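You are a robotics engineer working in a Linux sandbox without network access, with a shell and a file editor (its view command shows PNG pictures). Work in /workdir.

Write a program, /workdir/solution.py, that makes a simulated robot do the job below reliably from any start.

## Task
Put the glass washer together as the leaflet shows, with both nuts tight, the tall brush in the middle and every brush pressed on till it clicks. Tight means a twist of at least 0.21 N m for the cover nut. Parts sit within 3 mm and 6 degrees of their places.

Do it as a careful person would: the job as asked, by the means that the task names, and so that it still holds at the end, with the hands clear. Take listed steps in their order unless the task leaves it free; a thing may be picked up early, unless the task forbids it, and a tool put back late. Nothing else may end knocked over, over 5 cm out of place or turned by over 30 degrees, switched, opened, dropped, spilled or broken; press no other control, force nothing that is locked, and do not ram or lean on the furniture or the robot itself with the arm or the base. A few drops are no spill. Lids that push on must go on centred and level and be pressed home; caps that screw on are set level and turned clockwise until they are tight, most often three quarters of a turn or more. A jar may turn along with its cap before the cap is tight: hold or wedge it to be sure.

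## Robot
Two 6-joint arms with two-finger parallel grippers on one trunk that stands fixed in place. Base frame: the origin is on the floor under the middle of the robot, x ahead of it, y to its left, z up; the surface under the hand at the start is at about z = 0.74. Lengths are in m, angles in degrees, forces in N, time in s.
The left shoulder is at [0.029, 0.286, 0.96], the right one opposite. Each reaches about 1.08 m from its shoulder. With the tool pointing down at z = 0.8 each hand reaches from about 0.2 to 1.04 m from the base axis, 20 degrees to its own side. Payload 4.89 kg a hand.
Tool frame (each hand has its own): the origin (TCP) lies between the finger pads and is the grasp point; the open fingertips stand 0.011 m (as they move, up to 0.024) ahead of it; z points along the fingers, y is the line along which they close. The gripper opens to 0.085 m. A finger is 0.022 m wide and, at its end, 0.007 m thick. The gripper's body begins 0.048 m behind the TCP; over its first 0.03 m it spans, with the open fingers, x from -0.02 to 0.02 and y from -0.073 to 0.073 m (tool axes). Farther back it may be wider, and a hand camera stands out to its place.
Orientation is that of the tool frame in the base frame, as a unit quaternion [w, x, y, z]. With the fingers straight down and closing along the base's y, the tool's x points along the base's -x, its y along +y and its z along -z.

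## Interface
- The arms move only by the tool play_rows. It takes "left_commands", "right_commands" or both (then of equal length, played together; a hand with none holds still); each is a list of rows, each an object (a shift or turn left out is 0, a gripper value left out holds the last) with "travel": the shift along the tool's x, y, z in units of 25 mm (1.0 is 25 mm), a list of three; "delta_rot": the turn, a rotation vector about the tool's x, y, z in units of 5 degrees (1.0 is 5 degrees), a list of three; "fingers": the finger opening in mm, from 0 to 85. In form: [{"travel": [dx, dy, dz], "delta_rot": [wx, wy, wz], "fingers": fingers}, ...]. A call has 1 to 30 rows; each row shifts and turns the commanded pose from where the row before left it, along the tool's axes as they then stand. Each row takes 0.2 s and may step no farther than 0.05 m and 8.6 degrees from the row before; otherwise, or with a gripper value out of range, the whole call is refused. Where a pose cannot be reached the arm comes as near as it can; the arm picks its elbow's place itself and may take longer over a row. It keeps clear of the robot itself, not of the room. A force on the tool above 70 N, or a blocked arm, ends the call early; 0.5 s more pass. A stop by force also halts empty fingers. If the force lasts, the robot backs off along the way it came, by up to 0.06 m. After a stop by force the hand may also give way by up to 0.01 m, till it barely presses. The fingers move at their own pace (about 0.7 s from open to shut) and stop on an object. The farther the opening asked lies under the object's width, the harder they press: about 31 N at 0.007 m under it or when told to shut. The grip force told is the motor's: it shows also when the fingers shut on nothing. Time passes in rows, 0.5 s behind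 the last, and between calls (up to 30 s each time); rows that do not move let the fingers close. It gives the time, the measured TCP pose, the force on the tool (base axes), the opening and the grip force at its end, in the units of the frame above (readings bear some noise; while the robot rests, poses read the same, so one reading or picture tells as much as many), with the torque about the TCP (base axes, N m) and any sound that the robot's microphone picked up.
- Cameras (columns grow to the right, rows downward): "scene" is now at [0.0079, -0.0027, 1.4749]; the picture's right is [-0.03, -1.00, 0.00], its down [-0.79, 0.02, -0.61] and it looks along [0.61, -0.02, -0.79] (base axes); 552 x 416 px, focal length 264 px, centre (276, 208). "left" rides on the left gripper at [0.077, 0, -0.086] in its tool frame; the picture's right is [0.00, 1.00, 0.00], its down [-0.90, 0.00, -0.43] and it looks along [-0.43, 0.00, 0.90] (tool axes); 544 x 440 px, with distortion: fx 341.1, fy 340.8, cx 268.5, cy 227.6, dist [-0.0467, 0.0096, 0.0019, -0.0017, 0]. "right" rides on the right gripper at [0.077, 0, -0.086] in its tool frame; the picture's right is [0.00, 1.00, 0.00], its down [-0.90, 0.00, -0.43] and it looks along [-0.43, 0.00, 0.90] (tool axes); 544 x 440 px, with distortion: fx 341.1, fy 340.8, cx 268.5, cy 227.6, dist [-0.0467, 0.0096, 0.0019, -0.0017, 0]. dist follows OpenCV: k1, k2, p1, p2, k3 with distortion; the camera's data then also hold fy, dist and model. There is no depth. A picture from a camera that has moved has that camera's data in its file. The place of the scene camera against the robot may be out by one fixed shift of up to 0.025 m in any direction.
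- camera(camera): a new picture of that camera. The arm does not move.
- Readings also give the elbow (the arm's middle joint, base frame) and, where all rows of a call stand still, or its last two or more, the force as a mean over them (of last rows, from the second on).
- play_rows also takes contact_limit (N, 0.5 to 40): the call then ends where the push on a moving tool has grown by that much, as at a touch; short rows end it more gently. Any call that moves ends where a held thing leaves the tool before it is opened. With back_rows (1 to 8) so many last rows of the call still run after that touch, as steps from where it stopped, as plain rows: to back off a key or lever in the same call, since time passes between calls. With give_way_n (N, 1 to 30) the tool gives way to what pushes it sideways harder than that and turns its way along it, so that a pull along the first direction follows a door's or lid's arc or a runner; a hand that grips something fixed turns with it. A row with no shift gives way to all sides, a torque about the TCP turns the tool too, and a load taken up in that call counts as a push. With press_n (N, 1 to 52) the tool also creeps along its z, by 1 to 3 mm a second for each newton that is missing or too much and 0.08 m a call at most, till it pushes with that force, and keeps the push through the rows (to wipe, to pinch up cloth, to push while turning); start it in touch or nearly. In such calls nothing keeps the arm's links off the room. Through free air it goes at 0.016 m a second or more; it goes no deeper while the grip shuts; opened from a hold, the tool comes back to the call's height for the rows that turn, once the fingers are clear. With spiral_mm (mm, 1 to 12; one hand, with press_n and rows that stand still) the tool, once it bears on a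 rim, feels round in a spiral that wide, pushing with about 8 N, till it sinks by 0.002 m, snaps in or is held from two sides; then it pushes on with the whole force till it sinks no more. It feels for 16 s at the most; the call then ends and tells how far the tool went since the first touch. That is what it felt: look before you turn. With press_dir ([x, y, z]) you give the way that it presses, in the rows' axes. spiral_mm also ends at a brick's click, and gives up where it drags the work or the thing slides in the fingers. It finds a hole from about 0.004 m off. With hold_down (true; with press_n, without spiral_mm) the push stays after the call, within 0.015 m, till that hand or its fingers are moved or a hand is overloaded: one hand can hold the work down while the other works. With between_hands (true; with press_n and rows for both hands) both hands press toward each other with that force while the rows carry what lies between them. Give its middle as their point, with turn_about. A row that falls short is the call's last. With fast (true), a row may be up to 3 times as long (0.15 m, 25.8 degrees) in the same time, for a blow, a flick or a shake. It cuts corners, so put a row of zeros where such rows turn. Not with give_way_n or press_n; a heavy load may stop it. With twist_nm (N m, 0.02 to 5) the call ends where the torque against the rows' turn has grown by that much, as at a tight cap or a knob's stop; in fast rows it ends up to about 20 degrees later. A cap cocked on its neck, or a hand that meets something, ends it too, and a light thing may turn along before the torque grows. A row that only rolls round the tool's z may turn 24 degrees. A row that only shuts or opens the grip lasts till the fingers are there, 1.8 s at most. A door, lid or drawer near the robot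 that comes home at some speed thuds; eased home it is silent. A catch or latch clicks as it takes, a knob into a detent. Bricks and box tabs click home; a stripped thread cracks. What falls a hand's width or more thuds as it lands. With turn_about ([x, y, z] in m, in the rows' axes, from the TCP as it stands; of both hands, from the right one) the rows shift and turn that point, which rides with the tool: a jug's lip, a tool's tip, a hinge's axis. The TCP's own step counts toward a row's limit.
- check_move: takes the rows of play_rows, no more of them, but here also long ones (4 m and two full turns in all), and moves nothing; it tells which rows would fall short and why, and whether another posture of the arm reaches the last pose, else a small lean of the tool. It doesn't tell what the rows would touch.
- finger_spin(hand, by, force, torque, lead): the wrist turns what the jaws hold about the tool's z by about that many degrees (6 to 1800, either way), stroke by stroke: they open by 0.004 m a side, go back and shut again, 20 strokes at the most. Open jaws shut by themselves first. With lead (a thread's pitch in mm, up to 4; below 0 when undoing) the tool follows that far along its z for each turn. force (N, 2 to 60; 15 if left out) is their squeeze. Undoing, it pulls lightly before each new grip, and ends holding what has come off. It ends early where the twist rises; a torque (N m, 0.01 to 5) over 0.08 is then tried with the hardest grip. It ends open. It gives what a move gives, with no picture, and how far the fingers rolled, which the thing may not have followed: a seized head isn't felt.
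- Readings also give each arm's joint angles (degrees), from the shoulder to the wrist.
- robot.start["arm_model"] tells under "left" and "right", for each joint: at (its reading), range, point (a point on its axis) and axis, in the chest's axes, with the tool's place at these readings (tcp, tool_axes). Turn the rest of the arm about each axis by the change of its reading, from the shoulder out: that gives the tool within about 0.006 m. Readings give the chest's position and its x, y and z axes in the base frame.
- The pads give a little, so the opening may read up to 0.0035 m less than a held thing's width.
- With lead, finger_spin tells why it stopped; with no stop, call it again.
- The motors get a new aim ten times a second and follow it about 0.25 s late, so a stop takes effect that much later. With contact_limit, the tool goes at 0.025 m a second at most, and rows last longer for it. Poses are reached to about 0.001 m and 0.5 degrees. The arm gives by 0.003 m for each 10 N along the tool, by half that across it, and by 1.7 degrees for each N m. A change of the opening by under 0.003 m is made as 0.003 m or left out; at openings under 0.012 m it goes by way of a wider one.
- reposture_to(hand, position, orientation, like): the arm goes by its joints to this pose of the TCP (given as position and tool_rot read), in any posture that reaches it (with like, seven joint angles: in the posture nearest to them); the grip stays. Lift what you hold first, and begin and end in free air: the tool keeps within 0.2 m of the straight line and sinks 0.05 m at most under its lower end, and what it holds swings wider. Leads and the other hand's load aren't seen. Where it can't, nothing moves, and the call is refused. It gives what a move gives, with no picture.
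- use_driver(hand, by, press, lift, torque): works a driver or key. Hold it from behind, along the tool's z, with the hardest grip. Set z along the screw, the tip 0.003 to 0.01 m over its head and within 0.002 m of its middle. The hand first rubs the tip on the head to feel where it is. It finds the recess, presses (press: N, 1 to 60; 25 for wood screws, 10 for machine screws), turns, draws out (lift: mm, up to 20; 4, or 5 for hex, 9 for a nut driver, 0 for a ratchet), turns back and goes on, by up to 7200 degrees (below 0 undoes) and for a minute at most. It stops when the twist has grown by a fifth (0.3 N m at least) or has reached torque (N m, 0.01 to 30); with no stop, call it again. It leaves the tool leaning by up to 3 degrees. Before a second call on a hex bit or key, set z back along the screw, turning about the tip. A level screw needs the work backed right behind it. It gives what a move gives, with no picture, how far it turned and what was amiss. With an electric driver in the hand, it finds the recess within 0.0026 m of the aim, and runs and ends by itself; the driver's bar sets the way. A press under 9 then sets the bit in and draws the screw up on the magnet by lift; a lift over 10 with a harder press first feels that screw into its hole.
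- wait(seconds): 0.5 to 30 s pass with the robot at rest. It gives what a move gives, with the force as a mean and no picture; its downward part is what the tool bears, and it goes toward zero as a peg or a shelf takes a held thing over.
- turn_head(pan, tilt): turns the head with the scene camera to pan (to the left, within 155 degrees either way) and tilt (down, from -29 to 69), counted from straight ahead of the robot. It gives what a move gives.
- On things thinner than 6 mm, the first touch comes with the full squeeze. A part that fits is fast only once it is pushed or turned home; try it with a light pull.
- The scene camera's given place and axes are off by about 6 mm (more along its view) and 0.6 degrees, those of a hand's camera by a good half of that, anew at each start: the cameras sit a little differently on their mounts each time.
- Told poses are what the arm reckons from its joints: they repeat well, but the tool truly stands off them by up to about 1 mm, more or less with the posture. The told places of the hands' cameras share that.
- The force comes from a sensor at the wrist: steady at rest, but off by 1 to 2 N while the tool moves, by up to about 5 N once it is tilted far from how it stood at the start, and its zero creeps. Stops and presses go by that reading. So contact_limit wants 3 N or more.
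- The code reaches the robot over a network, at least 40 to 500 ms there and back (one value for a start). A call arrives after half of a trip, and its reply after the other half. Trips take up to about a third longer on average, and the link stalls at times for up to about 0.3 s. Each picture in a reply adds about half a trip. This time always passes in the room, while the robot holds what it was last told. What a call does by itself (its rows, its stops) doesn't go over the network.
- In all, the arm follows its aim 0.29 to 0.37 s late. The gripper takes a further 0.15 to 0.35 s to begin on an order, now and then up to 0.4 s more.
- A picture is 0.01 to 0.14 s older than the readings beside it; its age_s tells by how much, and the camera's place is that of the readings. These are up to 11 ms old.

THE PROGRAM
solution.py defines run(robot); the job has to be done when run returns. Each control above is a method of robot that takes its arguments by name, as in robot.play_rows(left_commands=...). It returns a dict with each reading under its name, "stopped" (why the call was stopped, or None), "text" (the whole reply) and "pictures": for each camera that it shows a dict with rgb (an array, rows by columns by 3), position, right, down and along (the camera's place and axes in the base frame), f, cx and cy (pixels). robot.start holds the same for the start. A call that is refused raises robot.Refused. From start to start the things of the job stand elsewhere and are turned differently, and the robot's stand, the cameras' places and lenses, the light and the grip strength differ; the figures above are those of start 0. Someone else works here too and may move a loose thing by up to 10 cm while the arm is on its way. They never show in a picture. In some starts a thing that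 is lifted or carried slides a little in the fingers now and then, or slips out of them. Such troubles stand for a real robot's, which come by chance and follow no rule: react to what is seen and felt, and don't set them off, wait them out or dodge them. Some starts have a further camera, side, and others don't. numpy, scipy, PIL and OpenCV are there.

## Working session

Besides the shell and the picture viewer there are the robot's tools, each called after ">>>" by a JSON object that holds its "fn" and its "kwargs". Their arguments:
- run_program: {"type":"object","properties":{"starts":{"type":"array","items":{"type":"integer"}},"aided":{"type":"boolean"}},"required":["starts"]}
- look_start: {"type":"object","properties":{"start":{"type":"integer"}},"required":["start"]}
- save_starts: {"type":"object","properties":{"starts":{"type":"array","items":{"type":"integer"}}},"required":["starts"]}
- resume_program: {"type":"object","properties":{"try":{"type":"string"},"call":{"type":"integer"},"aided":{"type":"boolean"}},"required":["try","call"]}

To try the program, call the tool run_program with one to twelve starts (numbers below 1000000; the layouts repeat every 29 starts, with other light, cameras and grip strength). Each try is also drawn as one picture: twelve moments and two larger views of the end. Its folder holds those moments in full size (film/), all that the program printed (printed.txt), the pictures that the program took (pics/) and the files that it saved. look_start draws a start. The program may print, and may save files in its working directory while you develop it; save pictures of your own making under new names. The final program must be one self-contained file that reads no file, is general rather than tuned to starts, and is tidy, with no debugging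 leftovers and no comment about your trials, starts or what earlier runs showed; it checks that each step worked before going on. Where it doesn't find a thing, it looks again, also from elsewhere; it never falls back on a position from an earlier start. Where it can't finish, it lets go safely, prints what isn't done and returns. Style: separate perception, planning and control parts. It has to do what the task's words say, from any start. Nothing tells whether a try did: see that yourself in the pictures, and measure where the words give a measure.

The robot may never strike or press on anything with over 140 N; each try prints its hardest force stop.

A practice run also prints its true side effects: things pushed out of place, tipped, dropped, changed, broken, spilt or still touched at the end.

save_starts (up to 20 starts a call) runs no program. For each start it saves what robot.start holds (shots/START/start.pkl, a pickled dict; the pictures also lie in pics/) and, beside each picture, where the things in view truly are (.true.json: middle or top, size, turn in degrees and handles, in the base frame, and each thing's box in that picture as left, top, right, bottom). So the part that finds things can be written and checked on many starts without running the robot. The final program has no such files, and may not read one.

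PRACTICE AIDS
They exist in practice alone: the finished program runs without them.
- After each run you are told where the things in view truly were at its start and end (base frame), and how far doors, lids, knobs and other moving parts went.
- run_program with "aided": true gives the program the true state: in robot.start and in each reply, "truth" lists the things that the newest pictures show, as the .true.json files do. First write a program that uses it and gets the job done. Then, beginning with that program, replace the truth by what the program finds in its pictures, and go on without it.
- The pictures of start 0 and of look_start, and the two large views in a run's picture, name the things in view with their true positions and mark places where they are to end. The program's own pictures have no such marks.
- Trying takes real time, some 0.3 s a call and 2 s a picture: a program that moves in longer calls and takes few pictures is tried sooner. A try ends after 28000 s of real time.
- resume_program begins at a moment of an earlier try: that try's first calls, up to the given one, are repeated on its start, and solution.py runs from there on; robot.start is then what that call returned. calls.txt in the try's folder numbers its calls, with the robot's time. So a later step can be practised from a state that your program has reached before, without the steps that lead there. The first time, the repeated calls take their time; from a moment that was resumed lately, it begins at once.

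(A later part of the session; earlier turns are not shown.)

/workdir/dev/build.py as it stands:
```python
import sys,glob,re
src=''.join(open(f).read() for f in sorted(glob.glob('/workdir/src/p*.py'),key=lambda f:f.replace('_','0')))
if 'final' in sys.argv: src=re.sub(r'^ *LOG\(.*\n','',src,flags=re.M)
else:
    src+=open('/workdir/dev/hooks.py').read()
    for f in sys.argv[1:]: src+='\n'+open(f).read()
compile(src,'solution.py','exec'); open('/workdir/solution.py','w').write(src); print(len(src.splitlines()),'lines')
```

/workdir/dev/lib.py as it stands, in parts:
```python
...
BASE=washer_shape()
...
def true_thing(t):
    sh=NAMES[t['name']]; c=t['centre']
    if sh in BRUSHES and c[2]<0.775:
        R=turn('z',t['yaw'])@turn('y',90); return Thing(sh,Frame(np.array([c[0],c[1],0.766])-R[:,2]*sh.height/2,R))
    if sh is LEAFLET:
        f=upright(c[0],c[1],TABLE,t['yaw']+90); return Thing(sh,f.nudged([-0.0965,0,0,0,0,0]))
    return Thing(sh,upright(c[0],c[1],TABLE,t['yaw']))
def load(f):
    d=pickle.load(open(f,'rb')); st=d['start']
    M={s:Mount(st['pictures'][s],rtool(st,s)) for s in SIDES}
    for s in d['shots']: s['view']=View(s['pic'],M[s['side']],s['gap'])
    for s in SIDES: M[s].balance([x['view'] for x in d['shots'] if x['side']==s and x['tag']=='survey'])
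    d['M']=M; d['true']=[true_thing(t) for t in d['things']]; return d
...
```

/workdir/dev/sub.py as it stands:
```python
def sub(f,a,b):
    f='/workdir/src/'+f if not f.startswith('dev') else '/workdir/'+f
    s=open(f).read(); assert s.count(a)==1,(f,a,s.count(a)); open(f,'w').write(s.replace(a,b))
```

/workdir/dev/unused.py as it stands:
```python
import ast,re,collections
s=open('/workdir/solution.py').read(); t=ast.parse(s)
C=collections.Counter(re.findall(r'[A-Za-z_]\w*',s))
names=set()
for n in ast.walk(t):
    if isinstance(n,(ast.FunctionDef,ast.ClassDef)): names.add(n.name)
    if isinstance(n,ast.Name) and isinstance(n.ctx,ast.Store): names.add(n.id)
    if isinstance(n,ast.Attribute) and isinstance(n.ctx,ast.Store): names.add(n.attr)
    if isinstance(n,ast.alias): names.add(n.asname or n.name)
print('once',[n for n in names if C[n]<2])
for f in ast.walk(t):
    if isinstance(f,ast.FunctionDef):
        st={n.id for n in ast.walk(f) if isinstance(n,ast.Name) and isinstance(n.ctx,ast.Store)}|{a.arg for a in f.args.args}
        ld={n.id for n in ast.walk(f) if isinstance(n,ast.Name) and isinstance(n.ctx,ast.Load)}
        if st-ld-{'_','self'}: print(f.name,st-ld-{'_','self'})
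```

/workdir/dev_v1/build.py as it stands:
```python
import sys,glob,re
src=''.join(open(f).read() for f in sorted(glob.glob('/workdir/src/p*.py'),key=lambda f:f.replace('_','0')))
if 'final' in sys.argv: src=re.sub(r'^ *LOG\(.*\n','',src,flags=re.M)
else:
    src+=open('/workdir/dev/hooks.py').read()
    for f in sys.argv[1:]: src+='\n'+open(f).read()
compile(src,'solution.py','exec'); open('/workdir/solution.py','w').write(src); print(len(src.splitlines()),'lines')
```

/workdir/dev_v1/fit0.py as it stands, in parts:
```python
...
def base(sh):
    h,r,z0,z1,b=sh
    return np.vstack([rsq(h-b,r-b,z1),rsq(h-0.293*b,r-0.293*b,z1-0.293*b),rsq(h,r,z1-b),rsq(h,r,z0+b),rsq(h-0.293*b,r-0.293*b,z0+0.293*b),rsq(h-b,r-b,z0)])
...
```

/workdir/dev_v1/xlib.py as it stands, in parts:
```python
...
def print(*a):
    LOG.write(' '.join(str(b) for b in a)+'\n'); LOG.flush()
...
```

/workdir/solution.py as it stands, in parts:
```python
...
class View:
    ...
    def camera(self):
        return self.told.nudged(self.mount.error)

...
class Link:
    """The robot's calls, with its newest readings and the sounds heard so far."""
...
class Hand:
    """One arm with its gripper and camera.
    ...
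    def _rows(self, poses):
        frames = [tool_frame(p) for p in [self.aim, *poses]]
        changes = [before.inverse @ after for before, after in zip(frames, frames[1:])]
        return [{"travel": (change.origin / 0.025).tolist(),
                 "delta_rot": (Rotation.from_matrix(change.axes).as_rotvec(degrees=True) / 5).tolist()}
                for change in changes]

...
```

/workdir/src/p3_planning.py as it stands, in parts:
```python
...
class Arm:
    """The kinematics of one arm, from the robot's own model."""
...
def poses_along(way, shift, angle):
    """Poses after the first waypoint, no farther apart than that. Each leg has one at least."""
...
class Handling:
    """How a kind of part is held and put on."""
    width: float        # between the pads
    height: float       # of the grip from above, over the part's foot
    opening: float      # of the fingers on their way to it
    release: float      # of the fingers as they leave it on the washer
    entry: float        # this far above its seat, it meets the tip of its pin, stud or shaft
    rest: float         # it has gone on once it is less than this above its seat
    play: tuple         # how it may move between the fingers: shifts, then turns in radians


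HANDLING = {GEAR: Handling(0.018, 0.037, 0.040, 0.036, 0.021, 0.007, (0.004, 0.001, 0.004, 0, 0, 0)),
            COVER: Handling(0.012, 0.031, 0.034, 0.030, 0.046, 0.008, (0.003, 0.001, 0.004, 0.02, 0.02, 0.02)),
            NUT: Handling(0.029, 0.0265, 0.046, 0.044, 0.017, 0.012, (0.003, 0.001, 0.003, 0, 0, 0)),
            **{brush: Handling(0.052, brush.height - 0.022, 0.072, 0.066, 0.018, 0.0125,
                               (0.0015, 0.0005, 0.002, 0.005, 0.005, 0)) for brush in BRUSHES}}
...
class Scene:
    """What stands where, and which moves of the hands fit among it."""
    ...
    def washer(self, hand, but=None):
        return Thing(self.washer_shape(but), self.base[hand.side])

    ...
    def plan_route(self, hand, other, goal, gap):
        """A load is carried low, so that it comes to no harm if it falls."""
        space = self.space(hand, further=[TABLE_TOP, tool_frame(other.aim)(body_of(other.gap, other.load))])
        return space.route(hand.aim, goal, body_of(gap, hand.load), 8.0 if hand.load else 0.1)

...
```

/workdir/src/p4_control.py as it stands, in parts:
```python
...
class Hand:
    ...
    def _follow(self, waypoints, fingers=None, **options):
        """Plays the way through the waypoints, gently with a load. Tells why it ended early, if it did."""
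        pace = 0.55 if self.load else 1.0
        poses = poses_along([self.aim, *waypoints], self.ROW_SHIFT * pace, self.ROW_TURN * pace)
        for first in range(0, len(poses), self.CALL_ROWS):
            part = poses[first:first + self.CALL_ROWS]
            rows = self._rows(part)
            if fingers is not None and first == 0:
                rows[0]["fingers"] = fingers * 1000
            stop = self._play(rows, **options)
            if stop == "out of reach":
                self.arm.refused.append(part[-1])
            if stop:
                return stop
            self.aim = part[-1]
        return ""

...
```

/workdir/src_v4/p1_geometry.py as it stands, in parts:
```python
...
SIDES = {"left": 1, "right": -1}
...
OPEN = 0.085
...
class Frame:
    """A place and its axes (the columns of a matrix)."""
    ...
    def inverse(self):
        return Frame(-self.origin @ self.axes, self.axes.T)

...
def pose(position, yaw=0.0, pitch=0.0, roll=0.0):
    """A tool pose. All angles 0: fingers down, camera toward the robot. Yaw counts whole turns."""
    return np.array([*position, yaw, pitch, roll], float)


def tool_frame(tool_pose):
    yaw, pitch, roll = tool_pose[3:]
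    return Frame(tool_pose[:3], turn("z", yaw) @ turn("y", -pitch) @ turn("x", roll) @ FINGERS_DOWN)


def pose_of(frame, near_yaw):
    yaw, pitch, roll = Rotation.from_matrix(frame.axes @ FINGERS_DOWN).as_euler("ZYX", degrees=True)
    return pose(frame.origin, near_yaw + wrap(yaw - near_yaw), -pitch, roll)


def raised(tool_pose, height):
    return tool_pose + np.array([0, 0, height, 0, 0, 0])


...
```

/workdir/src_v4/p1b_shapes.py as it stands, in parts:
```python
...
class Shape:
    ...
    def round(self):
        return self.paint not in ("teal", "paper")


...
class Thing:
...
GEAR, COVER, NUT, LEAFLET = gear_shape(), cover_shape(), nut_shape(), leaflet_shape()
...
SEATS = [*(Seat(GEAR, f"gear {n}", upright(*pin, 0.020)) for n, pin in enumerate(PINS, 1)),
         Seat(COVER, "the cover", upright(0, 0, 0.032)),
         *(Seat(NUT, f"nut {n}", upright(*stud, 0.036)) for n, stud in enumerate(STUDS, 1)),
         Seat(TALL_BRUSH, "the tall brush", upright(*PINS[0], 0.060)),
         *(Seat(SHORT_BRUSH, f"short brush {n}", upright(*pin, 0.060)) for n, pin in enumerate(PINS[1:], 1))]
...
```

View /tmp/s.png

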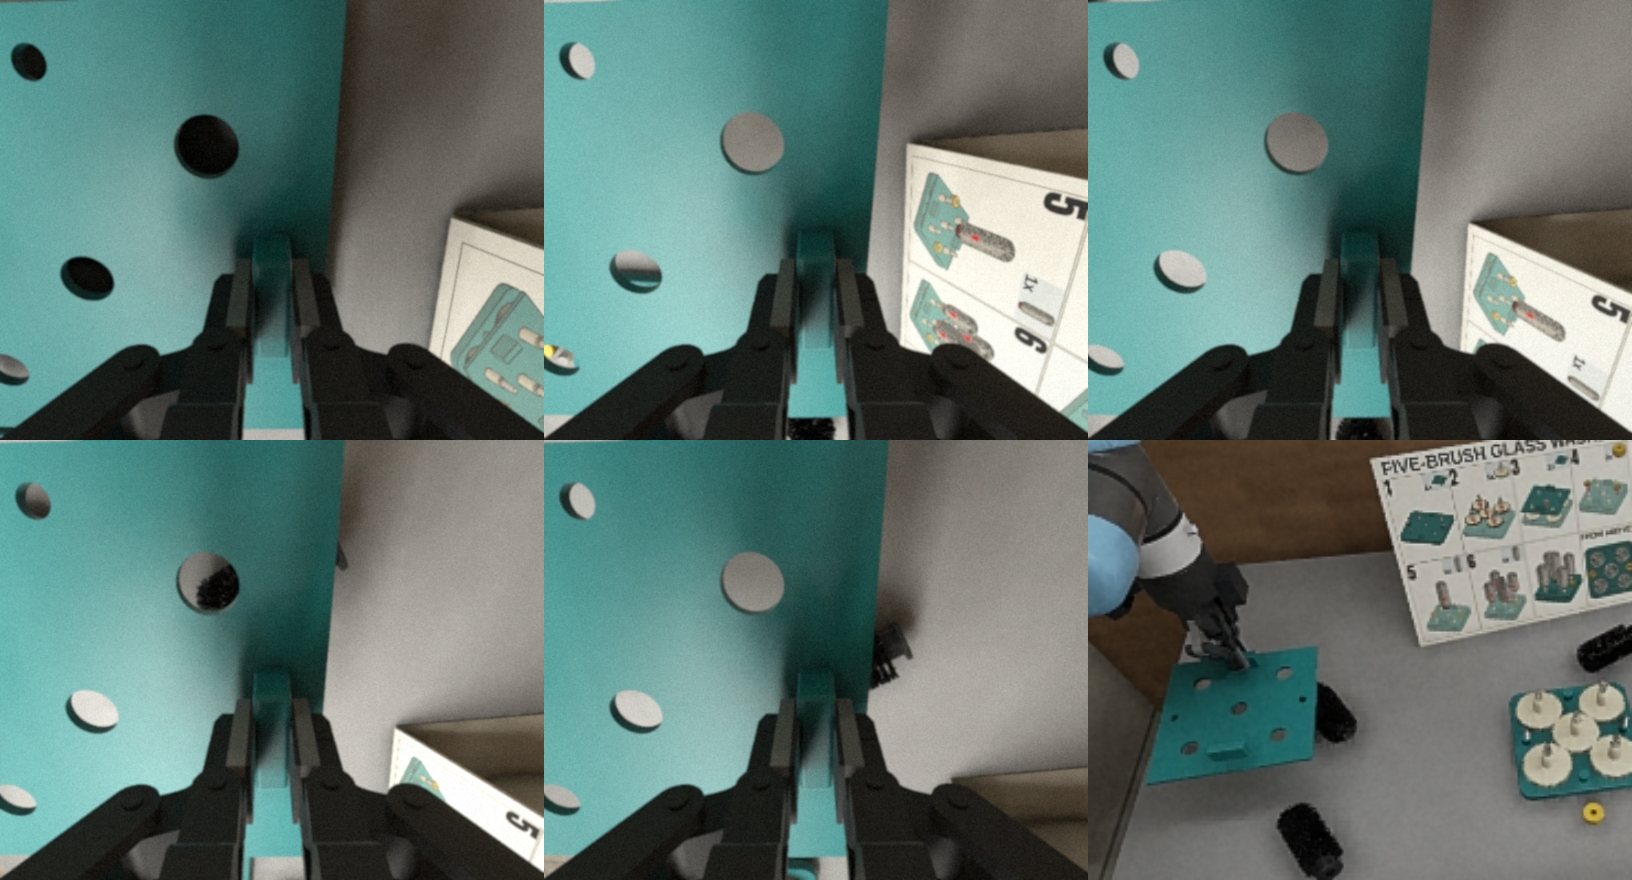

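```bash
cd /workdir; sed -n 1,64p src/p1b_shapes.py; sed -n 141,215p src/p1b_shapes.py; cat > dev/t_route.py <<'EOF'
exec(open('/workdir/dev/lib.py').read())
L=pickle.load(open('dev/layouts.pkl','rb')); st=pickle.load(open('/workdir/shots/18/start.pkl','rb'))
class H: pass
def hand(side,aim):
    h=H(); h.side=side; h.arm=Arm(st,side); h.aim=aim; h.load=None; h.gap=OPEN; return h
def P(p,q):
    w,x,y,z=q; return pose_of(Frame(p,Rotation.from_quat([x,y,z,w]).as_matrix()),-90)
T=[true_thing(t) for t in L[18]]
sc=Scene(); base=[t for t in T if t.shape is BASE][0]; cover=[t for t in T if t.shape is COVER][0]
sc.base=dict.fromkeys(SIDES,base.frame); sc.filled=[s for s in SEATS if s.shape is GEAR]
sc.loose=[t for t in T if t.shape not in (BASE,GEAR,COVER)]
a=P([0.6173,0.1184,0.7958],[0.002,0.684,0.729,-0.001]); g=P([0.5312,-0.0994,0.8665],[0.001,0.708,0.707,0.002])
l=hand('left',a); r=hand('right',pose([0.4,-0.62,1.1])); l.load=Thing(COVER,tool_frame(raised(a,-0.025)).inverse@cover.frame); l.gap=0.012
print(a,g,l.load.frame.origin)
way=sc.plan_route(l,r,g,0.012); print(np.array(way))
tree=cKDTree(sc.washer(l).points)
for p in poses_along([a,*way],0.01,12): print(p[:3].round(3),(tree.query(tool_frame(p)(l.load.points))[0].min()*1000).round(1))
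print(len(poses_along([a,*way],0.045*.55,8*.55)),'rows')
EOF
python dev/t_route.py
```

```text
# --------------------------------------------------------------------------------------
# Shapes. A part's frame has its origin under its middle and z pointing up through it.
# --------------------------------------------------------------------------------------

def circle(radius, z=0.0, centre=(0.0, 0.0), count=32):
    angles = np.linspace(0, 2 * np.pi, count, endpoint=False)
    return np.c_[centre[0] + radius * np.cos(angles), centre[1] + radius * np.sin(angles),
                 np.full(count, z)]


def revolved(*profile, centre=(0.0, 0.0)):
    """A convex solid from (radius, z) pairs."""
    return np.vstack([circle(radius, z, centre) for radius, z in profile])


def box(xs, ys, zs):
    return np.array(list(product(xs, ys, zs)), float)


def rounded_slab(half_width, radius, bottom, top, bevel):
    inner = half_width - radius
    ring = revolved((radius - bevel, bottom), (radius, bottom + bevel),
                    (radius, top - bevel), (radius - bevel, top))
    return ring + np.c_[np.where(ring[:, :2] >= 0, inner, -inner), np.zeros(len(ring))]


def surface_points(solids, spacing=0.004):
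    """Points spread evenly over the surfaces of convex solids."""
    points = []
    for solid in solids:
        for a, b, c in solid[ConvexHull(solid, qhull_options="QJ").simplices]:
            longest = np.linalg.norm([b - a, c - a, c - b], axis=1).max()
            u, v = np.meshgrid(*2 * [np.linspace(0, 1, int(longest / spacing) + 2)])
            keep = u + v <= 1 + 1e-9
            points.append(a + np.outer(u[keep], b - a) + np.outer(v[keep], c - a))
    points = np.vstack(points)
    return points[np.unique(np.round(points / spacing), axis=0, return_index=True)[1]]


@dataclass(eq=False)
class Shape:
    name: str
    paint: str
    solids: list                # convex pieces that make up the whole of it
    faces: list                 # convex pieces whose outline shows in its paint
    rough: float = 0.0          # how ragged that outline is
    holes: tuple = ()           # (x, y, radius), in the top of the first face
    screens: tuple = ()         # convex pieces that hide the outline

    @cached_property
    def points(self):
        return surface_points(self.solids)

    @cached_property
    def height(self):
        return max(solid[:, 2].max() for solid in self.solids)

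    @property
    def round(self):
        return self.paint not in ("teal", "paper")


    return Shape("leaflet", "paper", [stand], [sheet], rough=0.0025)


GEAR, COVER, NUT, LEAFLET = gear_shape(), cover_shape(), nut_shape(), leaflet_shape()
TALL_BRUSH, SHORT_BRUSH = brush_shape("tall brush", 0.155), brush_shape("short brush", 0.115)
BRUSHES = (TALL_BRUSH, SHORT_BRUSH)
LIFTED_GEAR = replace(GEAR, faces=[circle(0.0357, 0.0095, count=48)])   # the flanks of its teeth are lit
TUMBLED = {GEAR: replace(GEAR, paint="ivory", faces=[revolved((0.0357, 0), (0.0357, 0.010)), GEAR.solids[1]]),
           NUT: replace(NUT, faces=NUT.solids)}
WAISTS = {GEAR: 0.028, NUT: 0.0105}     # where along their axes these can be held from any side


@dataclass(eq=False)
class Seat:
    """Where a part belongs, in the base's frame."""
    shape: Shape
    name: str
    frame: Frame


SEATS = [*(Seat(GEAR, f"gear {n}", upright(*pin, 0.020)) for n, pin in enumerate(PINS, 1)),
         Seat(COVER, "the cover", upright(0, 0, 0.032)),
         *(Seat(NUT, f"nut {n}", upright(*stud, 0.036)) for n, stud in enumerate(STUDS, 1)),
         Seat(TALL_BRUSH, "the tall brush", upright(*PINS[0], 0.060)),
         *(Seat(SHORT_BRUSH, f"short brush {n}", upright(*pin, 0.060)) for n, pin in enumerate(PINS[1:], 1))]


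@cache
def washer_shape(*seats):
    """The base with parts on these seats."""
    body = rounded_slab(0.095, 0.020, 0.006, 0.020, 0.0015)
    posts = [revolved((0.004, 0.020), (0.004, top), centre=centre)
             for centres, top in ((STUDS, 0.053), (PINS, 0.041)) for centre in centres]
    parts = [Thing(seat.shape, seat.frame) for seat in seats]
    plates = [part.solids[0] for part in parts if part.shape is COVER]
    screens = [solid for part in parts if part.shape is not COVER for solid in part.solids]
    solids = [body, *posts, *(solid for part in parts for solid in part.solids)]
    return Shape("washer", "teal", solids, [body, *plates], screens=tuple(screens))


def fingertip(gap):
    """How far the fingertips stand ahead of the tool's origin."""
    return 0.024 - 0.013 * ((gap - 0.010) / 0.075) ** 2


def finger_solids(gap):
    inner, tip = gap / 2, fingertip(gap)
    pad = [(inner, tip), (inner + 0.008, tip), (inner + 0.015, tip - 0.022),
           (inner + 0.017, tip - 0.042), (inner, tip - 0.042)]
    links = [(inner, tip - 0.040), (inner + 0.030, tip - 0.043), (inner + 0.034, tip - 0.052),
             (0.071, -0.075), (0.071, -0.095), (0.010, -0.095)]
    return [np.array([[x, side * y, z] for y, z in section for x in (-half, half)])
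            for side in (-1, 1) for section, half in ((pad, 0.011), (links, 0.015))]


PALM = box((-0.02, 0.02), (-0.04, 0.04), (-0.048, -0.115))
WRIST = [revolved((0.025, -0.08), (0.04, -0.11), (0.045, -0.30)),
         box((0.0, 0.105), (-0.024, 0.024), (-0.086, -0.14)),
         box((-0.066, 0.0), (-0.024, 0.024), (-0.091, -0.14))]


@cache
def hand_points(gap):
    return np.vstack([surface_points(finger_solids(gap)), surface_points([PALM, *WRIST], 0.010)])
[  0.6173   0.1184   0.7958 -86.352    0.2456   0.0733] [  0.5312  -0.0994   0.8665 -90.0808  -0.0812   0.2429] [-0.0008 -0.0705  0.0307]
[[  0.6173   0.1184   0.8708 -86.352    0.2456   0.0733]
 [  0.5312  -0.0994   0.8708 -90.0808  -0.0812   0.2429]
 [  0.5312  -0.0994   0.8665 -90.0808  -0.0812   0.2429]]
[0.617 0.118 0.805] 27.2
[0.617 0.118 0.815] 33.6
[0.617 0.118 0.824] 38.3
[0.617 0.118 0.833] 39.4
[0.617 0.118 0.843] 42.7
[0.617 0.118 0.852] 47.6
[0.617 0.118 0.861] 53.7
[0.617 0.118 0.871] 60.6
[0.614 0.109 0.871] 55.4
[0.61  0.1   0.871] 51.4
[0.607 0.091 0.871] 45.1
[0.603 0.082 0.871] 37.9
[0.599 0.073 0.871] 31.2
[0.596 0.064 0.871] 25.8
[0.592 0.055 0.871] 22.4
[0.589 0.046 0.871] 21.8
[0.585 0.037 0.871] 21.8
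[0.581 0.028 0.871] 21.7
[0.578 0.019 0.871] 21.7
[0.574 0.01  0.871] 21.6
[0.571 0.    0.871] 21.6
[ 0.567 -0.009  0.871] 21.5
[ 0.563 -0.018  0.871] 21.5
[ 0.56  -0.027  0.871] 21.5
[ 0.556 -0.036  0.871] 21.6
[ 0.553 -0.045  0.871] 21.6
[ 0.549 -0.054  0.871] 21.3
[ 0.546 -0.063  0.871] 21.3
[ 0.542 -0.072  0.871] 21.3
[ 0.538 -0.081  0.871] 21.3
[ 0.535 -0.09   0.871] 21.3
[ 0.531 -0.099  0.871] 21.4
[ 0.531 -0.099  0.866] 17.1
15 rows
```

```bash
cd /workdir; cat > dev/x_part.py <<'EOF'
def run(robot):
    import copy
    class L(Link): pass
    link=Link(robot)
    h=Hand.__new__(Hand); h.link,h.side=link,'left'; h.load=True
    w,x,y,z=[0.002,0.684,0.729,-0.001]
    h.aim=pose_of(Frame([0.6173,0.1184,0.7958],Rotation.from_quat([x,y,z,w]).as_matrix()),-90)
    way=np.array([[0.6173,0.1184,0.8708,-86.352,0.2456,0.0733],[0.5312,-0.0994,0.8708,-90.0808,-0.0812,0.2429]])
    poses=poses_along([h.aim,*way],0.045*.55,8*.55)
    rows=h._rows(poses)
    for part in (rows[:6],rows[6:7],rows[7:8],rows[8:10],rows[10:]):
        r=robot.play_rows(left_commands=part)
        print(r['left_position'],r['left_force'],r['left_wrist_torque'],r['left_finger_gap'],r['stopped'])
        robot.camera(camera='left')
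EOF
python dev/build.py final; cat dev/x_part.py >> solution.py
```

```text
1884 lines
```

>>> {"fn": "resume_program", "kwargs": {"try": "030_start134", "call": 179}}

```text
start 134: the program ran to its end; ended at 347 s after 10 calls; force stops 0; side effects: washer cover is still touched; picture: runs/034_start134/film.png
truly, at the start (base frame, m): glass washer base middle [0.46, -0.1, 0.767], turned -90.0 degrees; brush gear middle [0.628, 0.397, 0.769], turned 20.0 degrees; brush gear middle [0.335, 0.134, 0.769], turned -147.0 degrees; brush gear middle [0.773, -0.388, 0.769], turned 92.0 degrees; brush gear middle [0.422, -0.346, 0.769], turned 113.0 degrees; brush gear middle [0.293, -0.21, 0.769], turned -159.0 degrees; gear cover middle [0.547, 0.113, 0.753], turned -86.0 degrees; tall brush middle [0.528, -0.413, 0.766], turned -97.0 degrees; short brush middle [0.425, -0.486, 0.766], turned -78.0 degrees; short brush middle [0.624, -0.183, 0.766], turned 115.0 degrees; short brush middle [0.557, 0.277, 0.766], turned -148.0 degrees; short brush middle [0.34, 0.281, 0.766], turned 31.0 degrees; cover nut middle [0.331, -0.105, 0.749], turned -86.0 degrees; cover nut middle [0.637, -0.394, 0.749], turned -25.0 degrees; leaflet middle [0.82, -0.057, 0.873], turned -81.0 degrees
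truly, at the end (base frame, m): glass washer base middle [0.46, -0.1, 0.767], turned -90.0 degrees; brush gear middle [0.411, -0.15, 0.789], turned 35.0 degrees; brush gear middle [0.411, -0.05, 0.789], turned 99.0 degrees; brush gear middle [0.51, -0.05, 0.789], turned -143.0 degrees; gear cover middle [0.46, -0.1, 0.849], turned -90.0 degrees; tall brush middle [0.528, -0.413, 0.766], turned -97.0 degrees; short brush middle [0.425, -0.486, 0.766], turned -78.0 degrees; short brush middle [0.624, -0.183, 0.766], turned 115.0 degrees; short brush middle [0.557, 0.277, 0.766], turned -148.0 degrees; short brush middle [0.34, 0.281, 0.766], turned 31.0 degrees; cover nut middle [0.331, -0.105, 0.749], turned -86.0 degrees; cover nut middle [0.637, -0.394, 0.749], turned -25.0 degrees; leaflet middle [0.82, -0.057, 0.873], turned -81.0 degrees
[0.5998, 0.0739, 0.8706] [-0.4, 0.9, -1.5] [-0.1, -0.14, 0.01] 0.0118 None
[0.5915, 0.0524, 0.8701] [-0.4, 1.2, -1.6] [-0.16, -0.15, -0.02] 0.0118 None
[0.5826, 0.0304, 0.8706] [0.0, 1.0, -1.3] [-0.11, -0.07, -0.02] 0.0159 None
[0.5649, -0.0122, 0.8699] [0.1, 0.6, -1.4] [-0.05, -0.09, 0.0] 0.0118 None
[0.5308, -0.0996, 0.8703] [-0.2, 0.7, -1.7] [-0.07, -0.13, -0.01] 0.0118 None
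```

```bash
cd /workdir; cp solution_v7_final.py.bak solution.py; python - <<'EOF'
import glob,cv2,numpy as np
fs=[sorted(glob.glob('/workdir/runs/031_start134/pics/*left.png'))[-1]]+sorted(glob.glob('/workdir/runs/034_start134/pics/*left.png'))
ims=[cv2.imread(f) for f in fs]
cv2.imwrite('/tmp/s.png',np.vstack([np.hstack(ims[:3]),np.hstack(ims[3:6])]))
EOF
```

```text
(no output)
```

View /tmp/s.png

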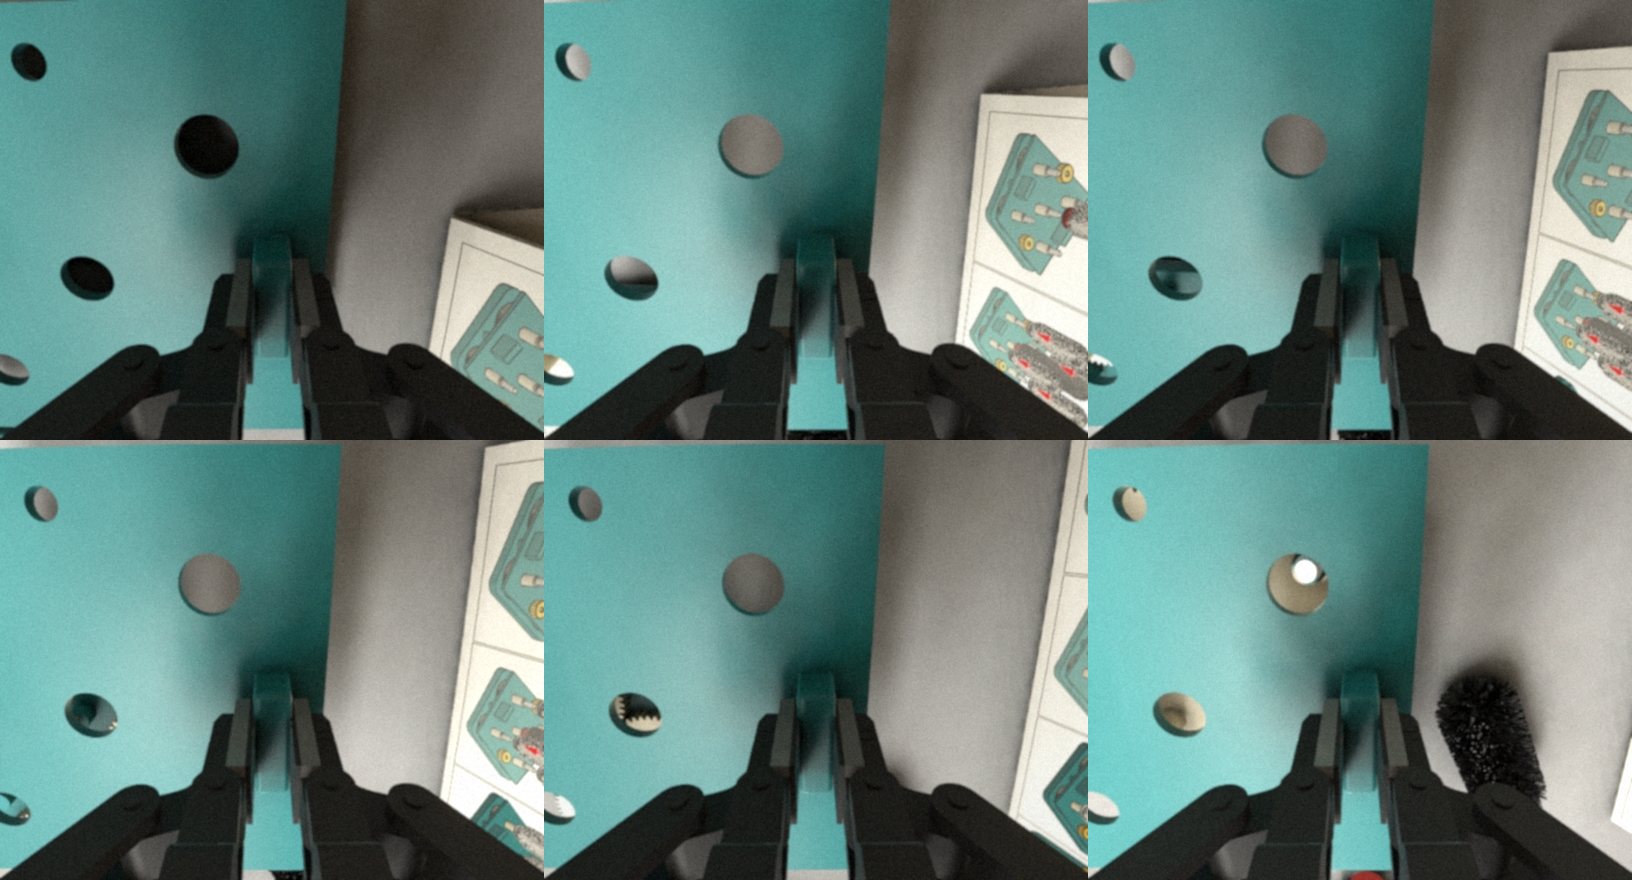

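```bash
cd /workdir; cat > dev/x_part.py <<'EOF'
PACE=0.15
def run(robot):
    link=Link(robot)
    h=Hand.__new__(Hand); h.link,h.side=link,'left'; h.load=True
    w,x,y,z=[0.002,0.684,0.729,-0.001]
    h.aim=pose_of(Frame([0.6173,0.1184,0.7958],Rotation.from_quat([x,y,z,w]).as_matrix()),-90)
    way=np.array([[0.6173,0.1184,0.8708,-86.352,0.2456,0.0733],[0.5312,-0.0994,0.8708,-90.0808,-0.0812,0.2429],[0.5312,-0.0994,0.8665,-90.0808,-0.0812,0.2429]])
    poses=poses_along([h.aim,*way],0.045*PACE,8*PACE)
    rows=h._rows(poses)
    for k in range(0,len(rows),30):
        r=robot.play_rows(left_commands=rows[k:k+30])
        print(r['left_position'],r['left_force'],r['left_wrist_torque'],r['left_finger_gap'],r['stopped'])
        robot.camera(camera='left')
    robot.camera(camera='scene')
EOF
python dev/build.py final; cat dev/x_part.py >> solution.py
```

```text
1884 lines
```

>>> {"fn": "resume_program", "kwargs": {"try": "030_start134", "call": 179}}

```text
start 134: the program ran to its end; ended at 350 s after 5 calls; force stops 0; side effects: washer cover is still touched; picture: runs/035_start134/film.png
truly, at the start (base frame, m): glass washer base middle [0.46, -0.1, 0.767], turned -90.0 degrees; brush gear middle [0.628, 0.397, 0.769], turned 20.0 degrees; brush gear middle [0.335, 0.134, 0.769], turned -147.0 degrees; brush gear middle [0.773, -0.388, 0.769], turned 92.0 degrees; brush gear middle [0.422, -0.346, 0.769], turned 113.0 degrees; brush gear middle [0.293, -0.21, 0.769], turned -159.0 degrees; gear cover middle [0.547, 0.113, 0.753], turned -86.0 degrees; tall brush middle [0.528, -0.413, 0.766], turned -97.0 degrees; short brush middle [0.425, -0.486, 0.766], turned -78.0 degrees; short brush middle [0.624, -0.183, 0.766],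 turned 115.0 degrees; short brush middle [0.557, 0.277, 0.766], turned -148.0 degrees; short brush middle [0.34, 0.281, 0.766], turned 31.0 degrees; cover nut middle [0.331, -0.105, 0.749], turned -86.0 degrees; cover nut middle [0.637, -0.394, 0.749], turned -25.0 degrees; leaflet middle [0.82, -0.057, 0.873], turned -81.0 degrees
truly, at the end (base frame, m): glass washer base middle [0.46, -0.1, 0.767], turned -90.0 degrees; brush gear middle [0.411, -0.15, 0.789], turned 35.0 degrees; brush gear middle [0.411, -0.05, 0.789], turned 99.0 degrees; brush gear middle [0.51, -0.05, 0.789], turned -143.0 degrees; gear cover middle [0.46, -0.1, 0.844], turned -90.0 degrees; tall brush middle [0.528, -0.413, 0.766], turned -97.0 degrees; short brush middle [0.425, -0.486, 0.766], turned -78.0 degrees; short brush middle [0.624, -0.183, 0.766], turned 115.0 degrees; short brush middle [0.557, 0.277, 0.766], turned -148.0 degrees; short brush middle [0.34, 0.281, 0.766], turned 31.0 degrees; cover nut middle [0.331, -0.105, 0.749], turned -86.0 degrees; cover nut middle [0.637, -0.394, 0.749], turned -25.0 degrees; leaflet middle [0.82, -0.057, 0.873], turned -81.0 degrees
[0.5726, 0.006, 0.8694] [0.0, 0.7, -1.3] [-0.09, -0.1, 0.0] 0.0118 None
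[0.5306, -0.0997, 0.8648] [-0.2, 0.6, -1.6] [-0.08, -0.15, 0.01] 0.0118 None
```

```bash
cd /workdir; sed -i 's/^PACE=0.15/PACE=0.55/' solution.py
```

```text
(no output)
```

>>> {"fn": "resume_program", "kwargs": {"try": "030_start134", "call": 179}}

```text
start 134: the program ran to its end; ended at 342 s after 3 calls; force stops 0; side effects: washer cover is still touched; picture: runs/036_start134/film.png
truly, at the start (base frame, m): glass washer base middle [0.46, -0.1, 0.767], turned -90.0 degrees; brush gear middle [0.628, 0.397, 0.769], turned 20.0 degrees; brush gear middle [0.335, 0.134, 0.769], turned -147.0 degrees; brush gear middle [0.773, -0.388, 0.769], turned 92.0 degrees; brush gear middle [0.422, -0.346, 0.769], turned 113.0 degrees; brush gear middle [0.293, -0.21, 0.769], turned -159.0 degrees; gear cover middle [0.547, 0.113, 0.753], turned -86.0 degrees; tall brush middle [0.528, -0.413, 0.766], turned -97.0 degrees; short brush middle [0.425, -0.486, 0.766], turned -78.0 degrees; short brush middle [0.624, -0.183, 0.766], turned 115.0 degrees; short brush middle [0.557, 0.277, 0.766], turned -148.0 degrees; short brush middle [0.34, 0.281, 0.766], turned 31.0 degrees; cover nut middle [0.331, -0.105, 0.749], turned -86.0 degrees; cover nut middle [0.637, -0.394, 0.749], turned -25.0 degrees; leaflet middle [0.82, -0.057, 0.873], turned -81.0 degrees
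truly, at the end (base frame, m): glass washer base middle [0.445, -0.112, 0.767], turned -85.0 degrees; brush gear middle [0.401, -0.165, 0.789], turned 40.0 degrees; brush gear middle [0.445, -0.112, 0.789], turned -140.0 degrees; brush gear middle [0.392, -0.067, 0.789], turned 107.0 degrees; brush gear middle [0.49, -0.058, 0.789], turned -137.0 degrees; gear cover middle [0.461, -0.098, 0.837], turned -90.0 degrees; tall brush middle [0.528, -0.413, 0.766], turned -97.0 degrees; short brush middle [0.425, -0.486, 0.766], turned -78.0 degrees; short brush middle [0.624, -0.183, 0.766], turned 115.0 degrees; short brush middle [0.557, 0.277, 0.766], turned -148.0 degrees; short brush middle [0.34, 0.281, 0.766], turned 31.0 degrees; cover nut middle [0.331, -0.105, 0.749], turned -86.0 degrees; cover nut middle [0.637, -0.394, 0.749], turned -25.0 degrees; leaflet middle [0.82, -0.057, 0.873], turned -81.0 degrees
[0.5312, -0.0998, 0.8654] [0.0, 0.8, -1.1] [-0.09, -0.11, -0.02] 0.0118 None
```

```bash
cd /workdir; cp solution_v7_final.py.bak solution.py; md5sum solution.py
```

```text
5aa493b1c7c7457a2350ebbe26cd2108  solution.py
```

```bash
cd /workdir; python - <<'EOF'
exec(open('/workdir/dev/sub.py').read())
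sub('p3_planning.py','''    play: tuple         # how it may move between the fingers: shifts, then turns in radians
''','''    play: tuple         # how it may move between the fingers: shifts, then turns in radians
    pace: float = 0.55  # of the hand that carries it; slower for a wide part, whose edge may dip and snag
''')
sub('p3_planning.py','''(0.003, 0.001, 0.004, 0.02, 0.02, 0.02)),''','''(0.003, 0.001, 0.004, 0.02, 0.02, 0.02), 0.15),''')
sub('p4_control.py','''pace = 0.55 if self.load else 1.0''','''pace = HANDLING[self.load.shape].pace if self.load else 1.0''')
EOF
python dev/build.py final; python dev/unused.py; diff solution.py solution_v7_final.py.bak; awk 'length>120' solution.py; cp solution.py solution_v8_final.py.bak; md5sum solution.py
```

```text
1885 lines
once ['run', '__post_init__', '__matmul__', '__call__']
1004d1003
<     pace: float = 0.55  # of the hand that carries it; slower for a wide part, whose edge may dip and snag
1008c1007
<             COVER: Handling(0.012, 0.031, 0.034, 0.030, 0.046, 0.008, (0.003, 0.001, 0.004, 0.02, 0.02, 0.02), 0.15),
---
>             COVER: Handling(0.012, 0.031, 0.034, 0.030, 0.046, 0.008, (0.003, 0.001, 0.004, 0.02, 0.02, 0.02)),
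1351c1350
<         pace = HANDLING[self.load.shape].pace if self.load else 1.0
---
>         pace = 0.55 if self.load else 1.0
bc2a14a3485514481bc7923530a946d8  solution.py
```

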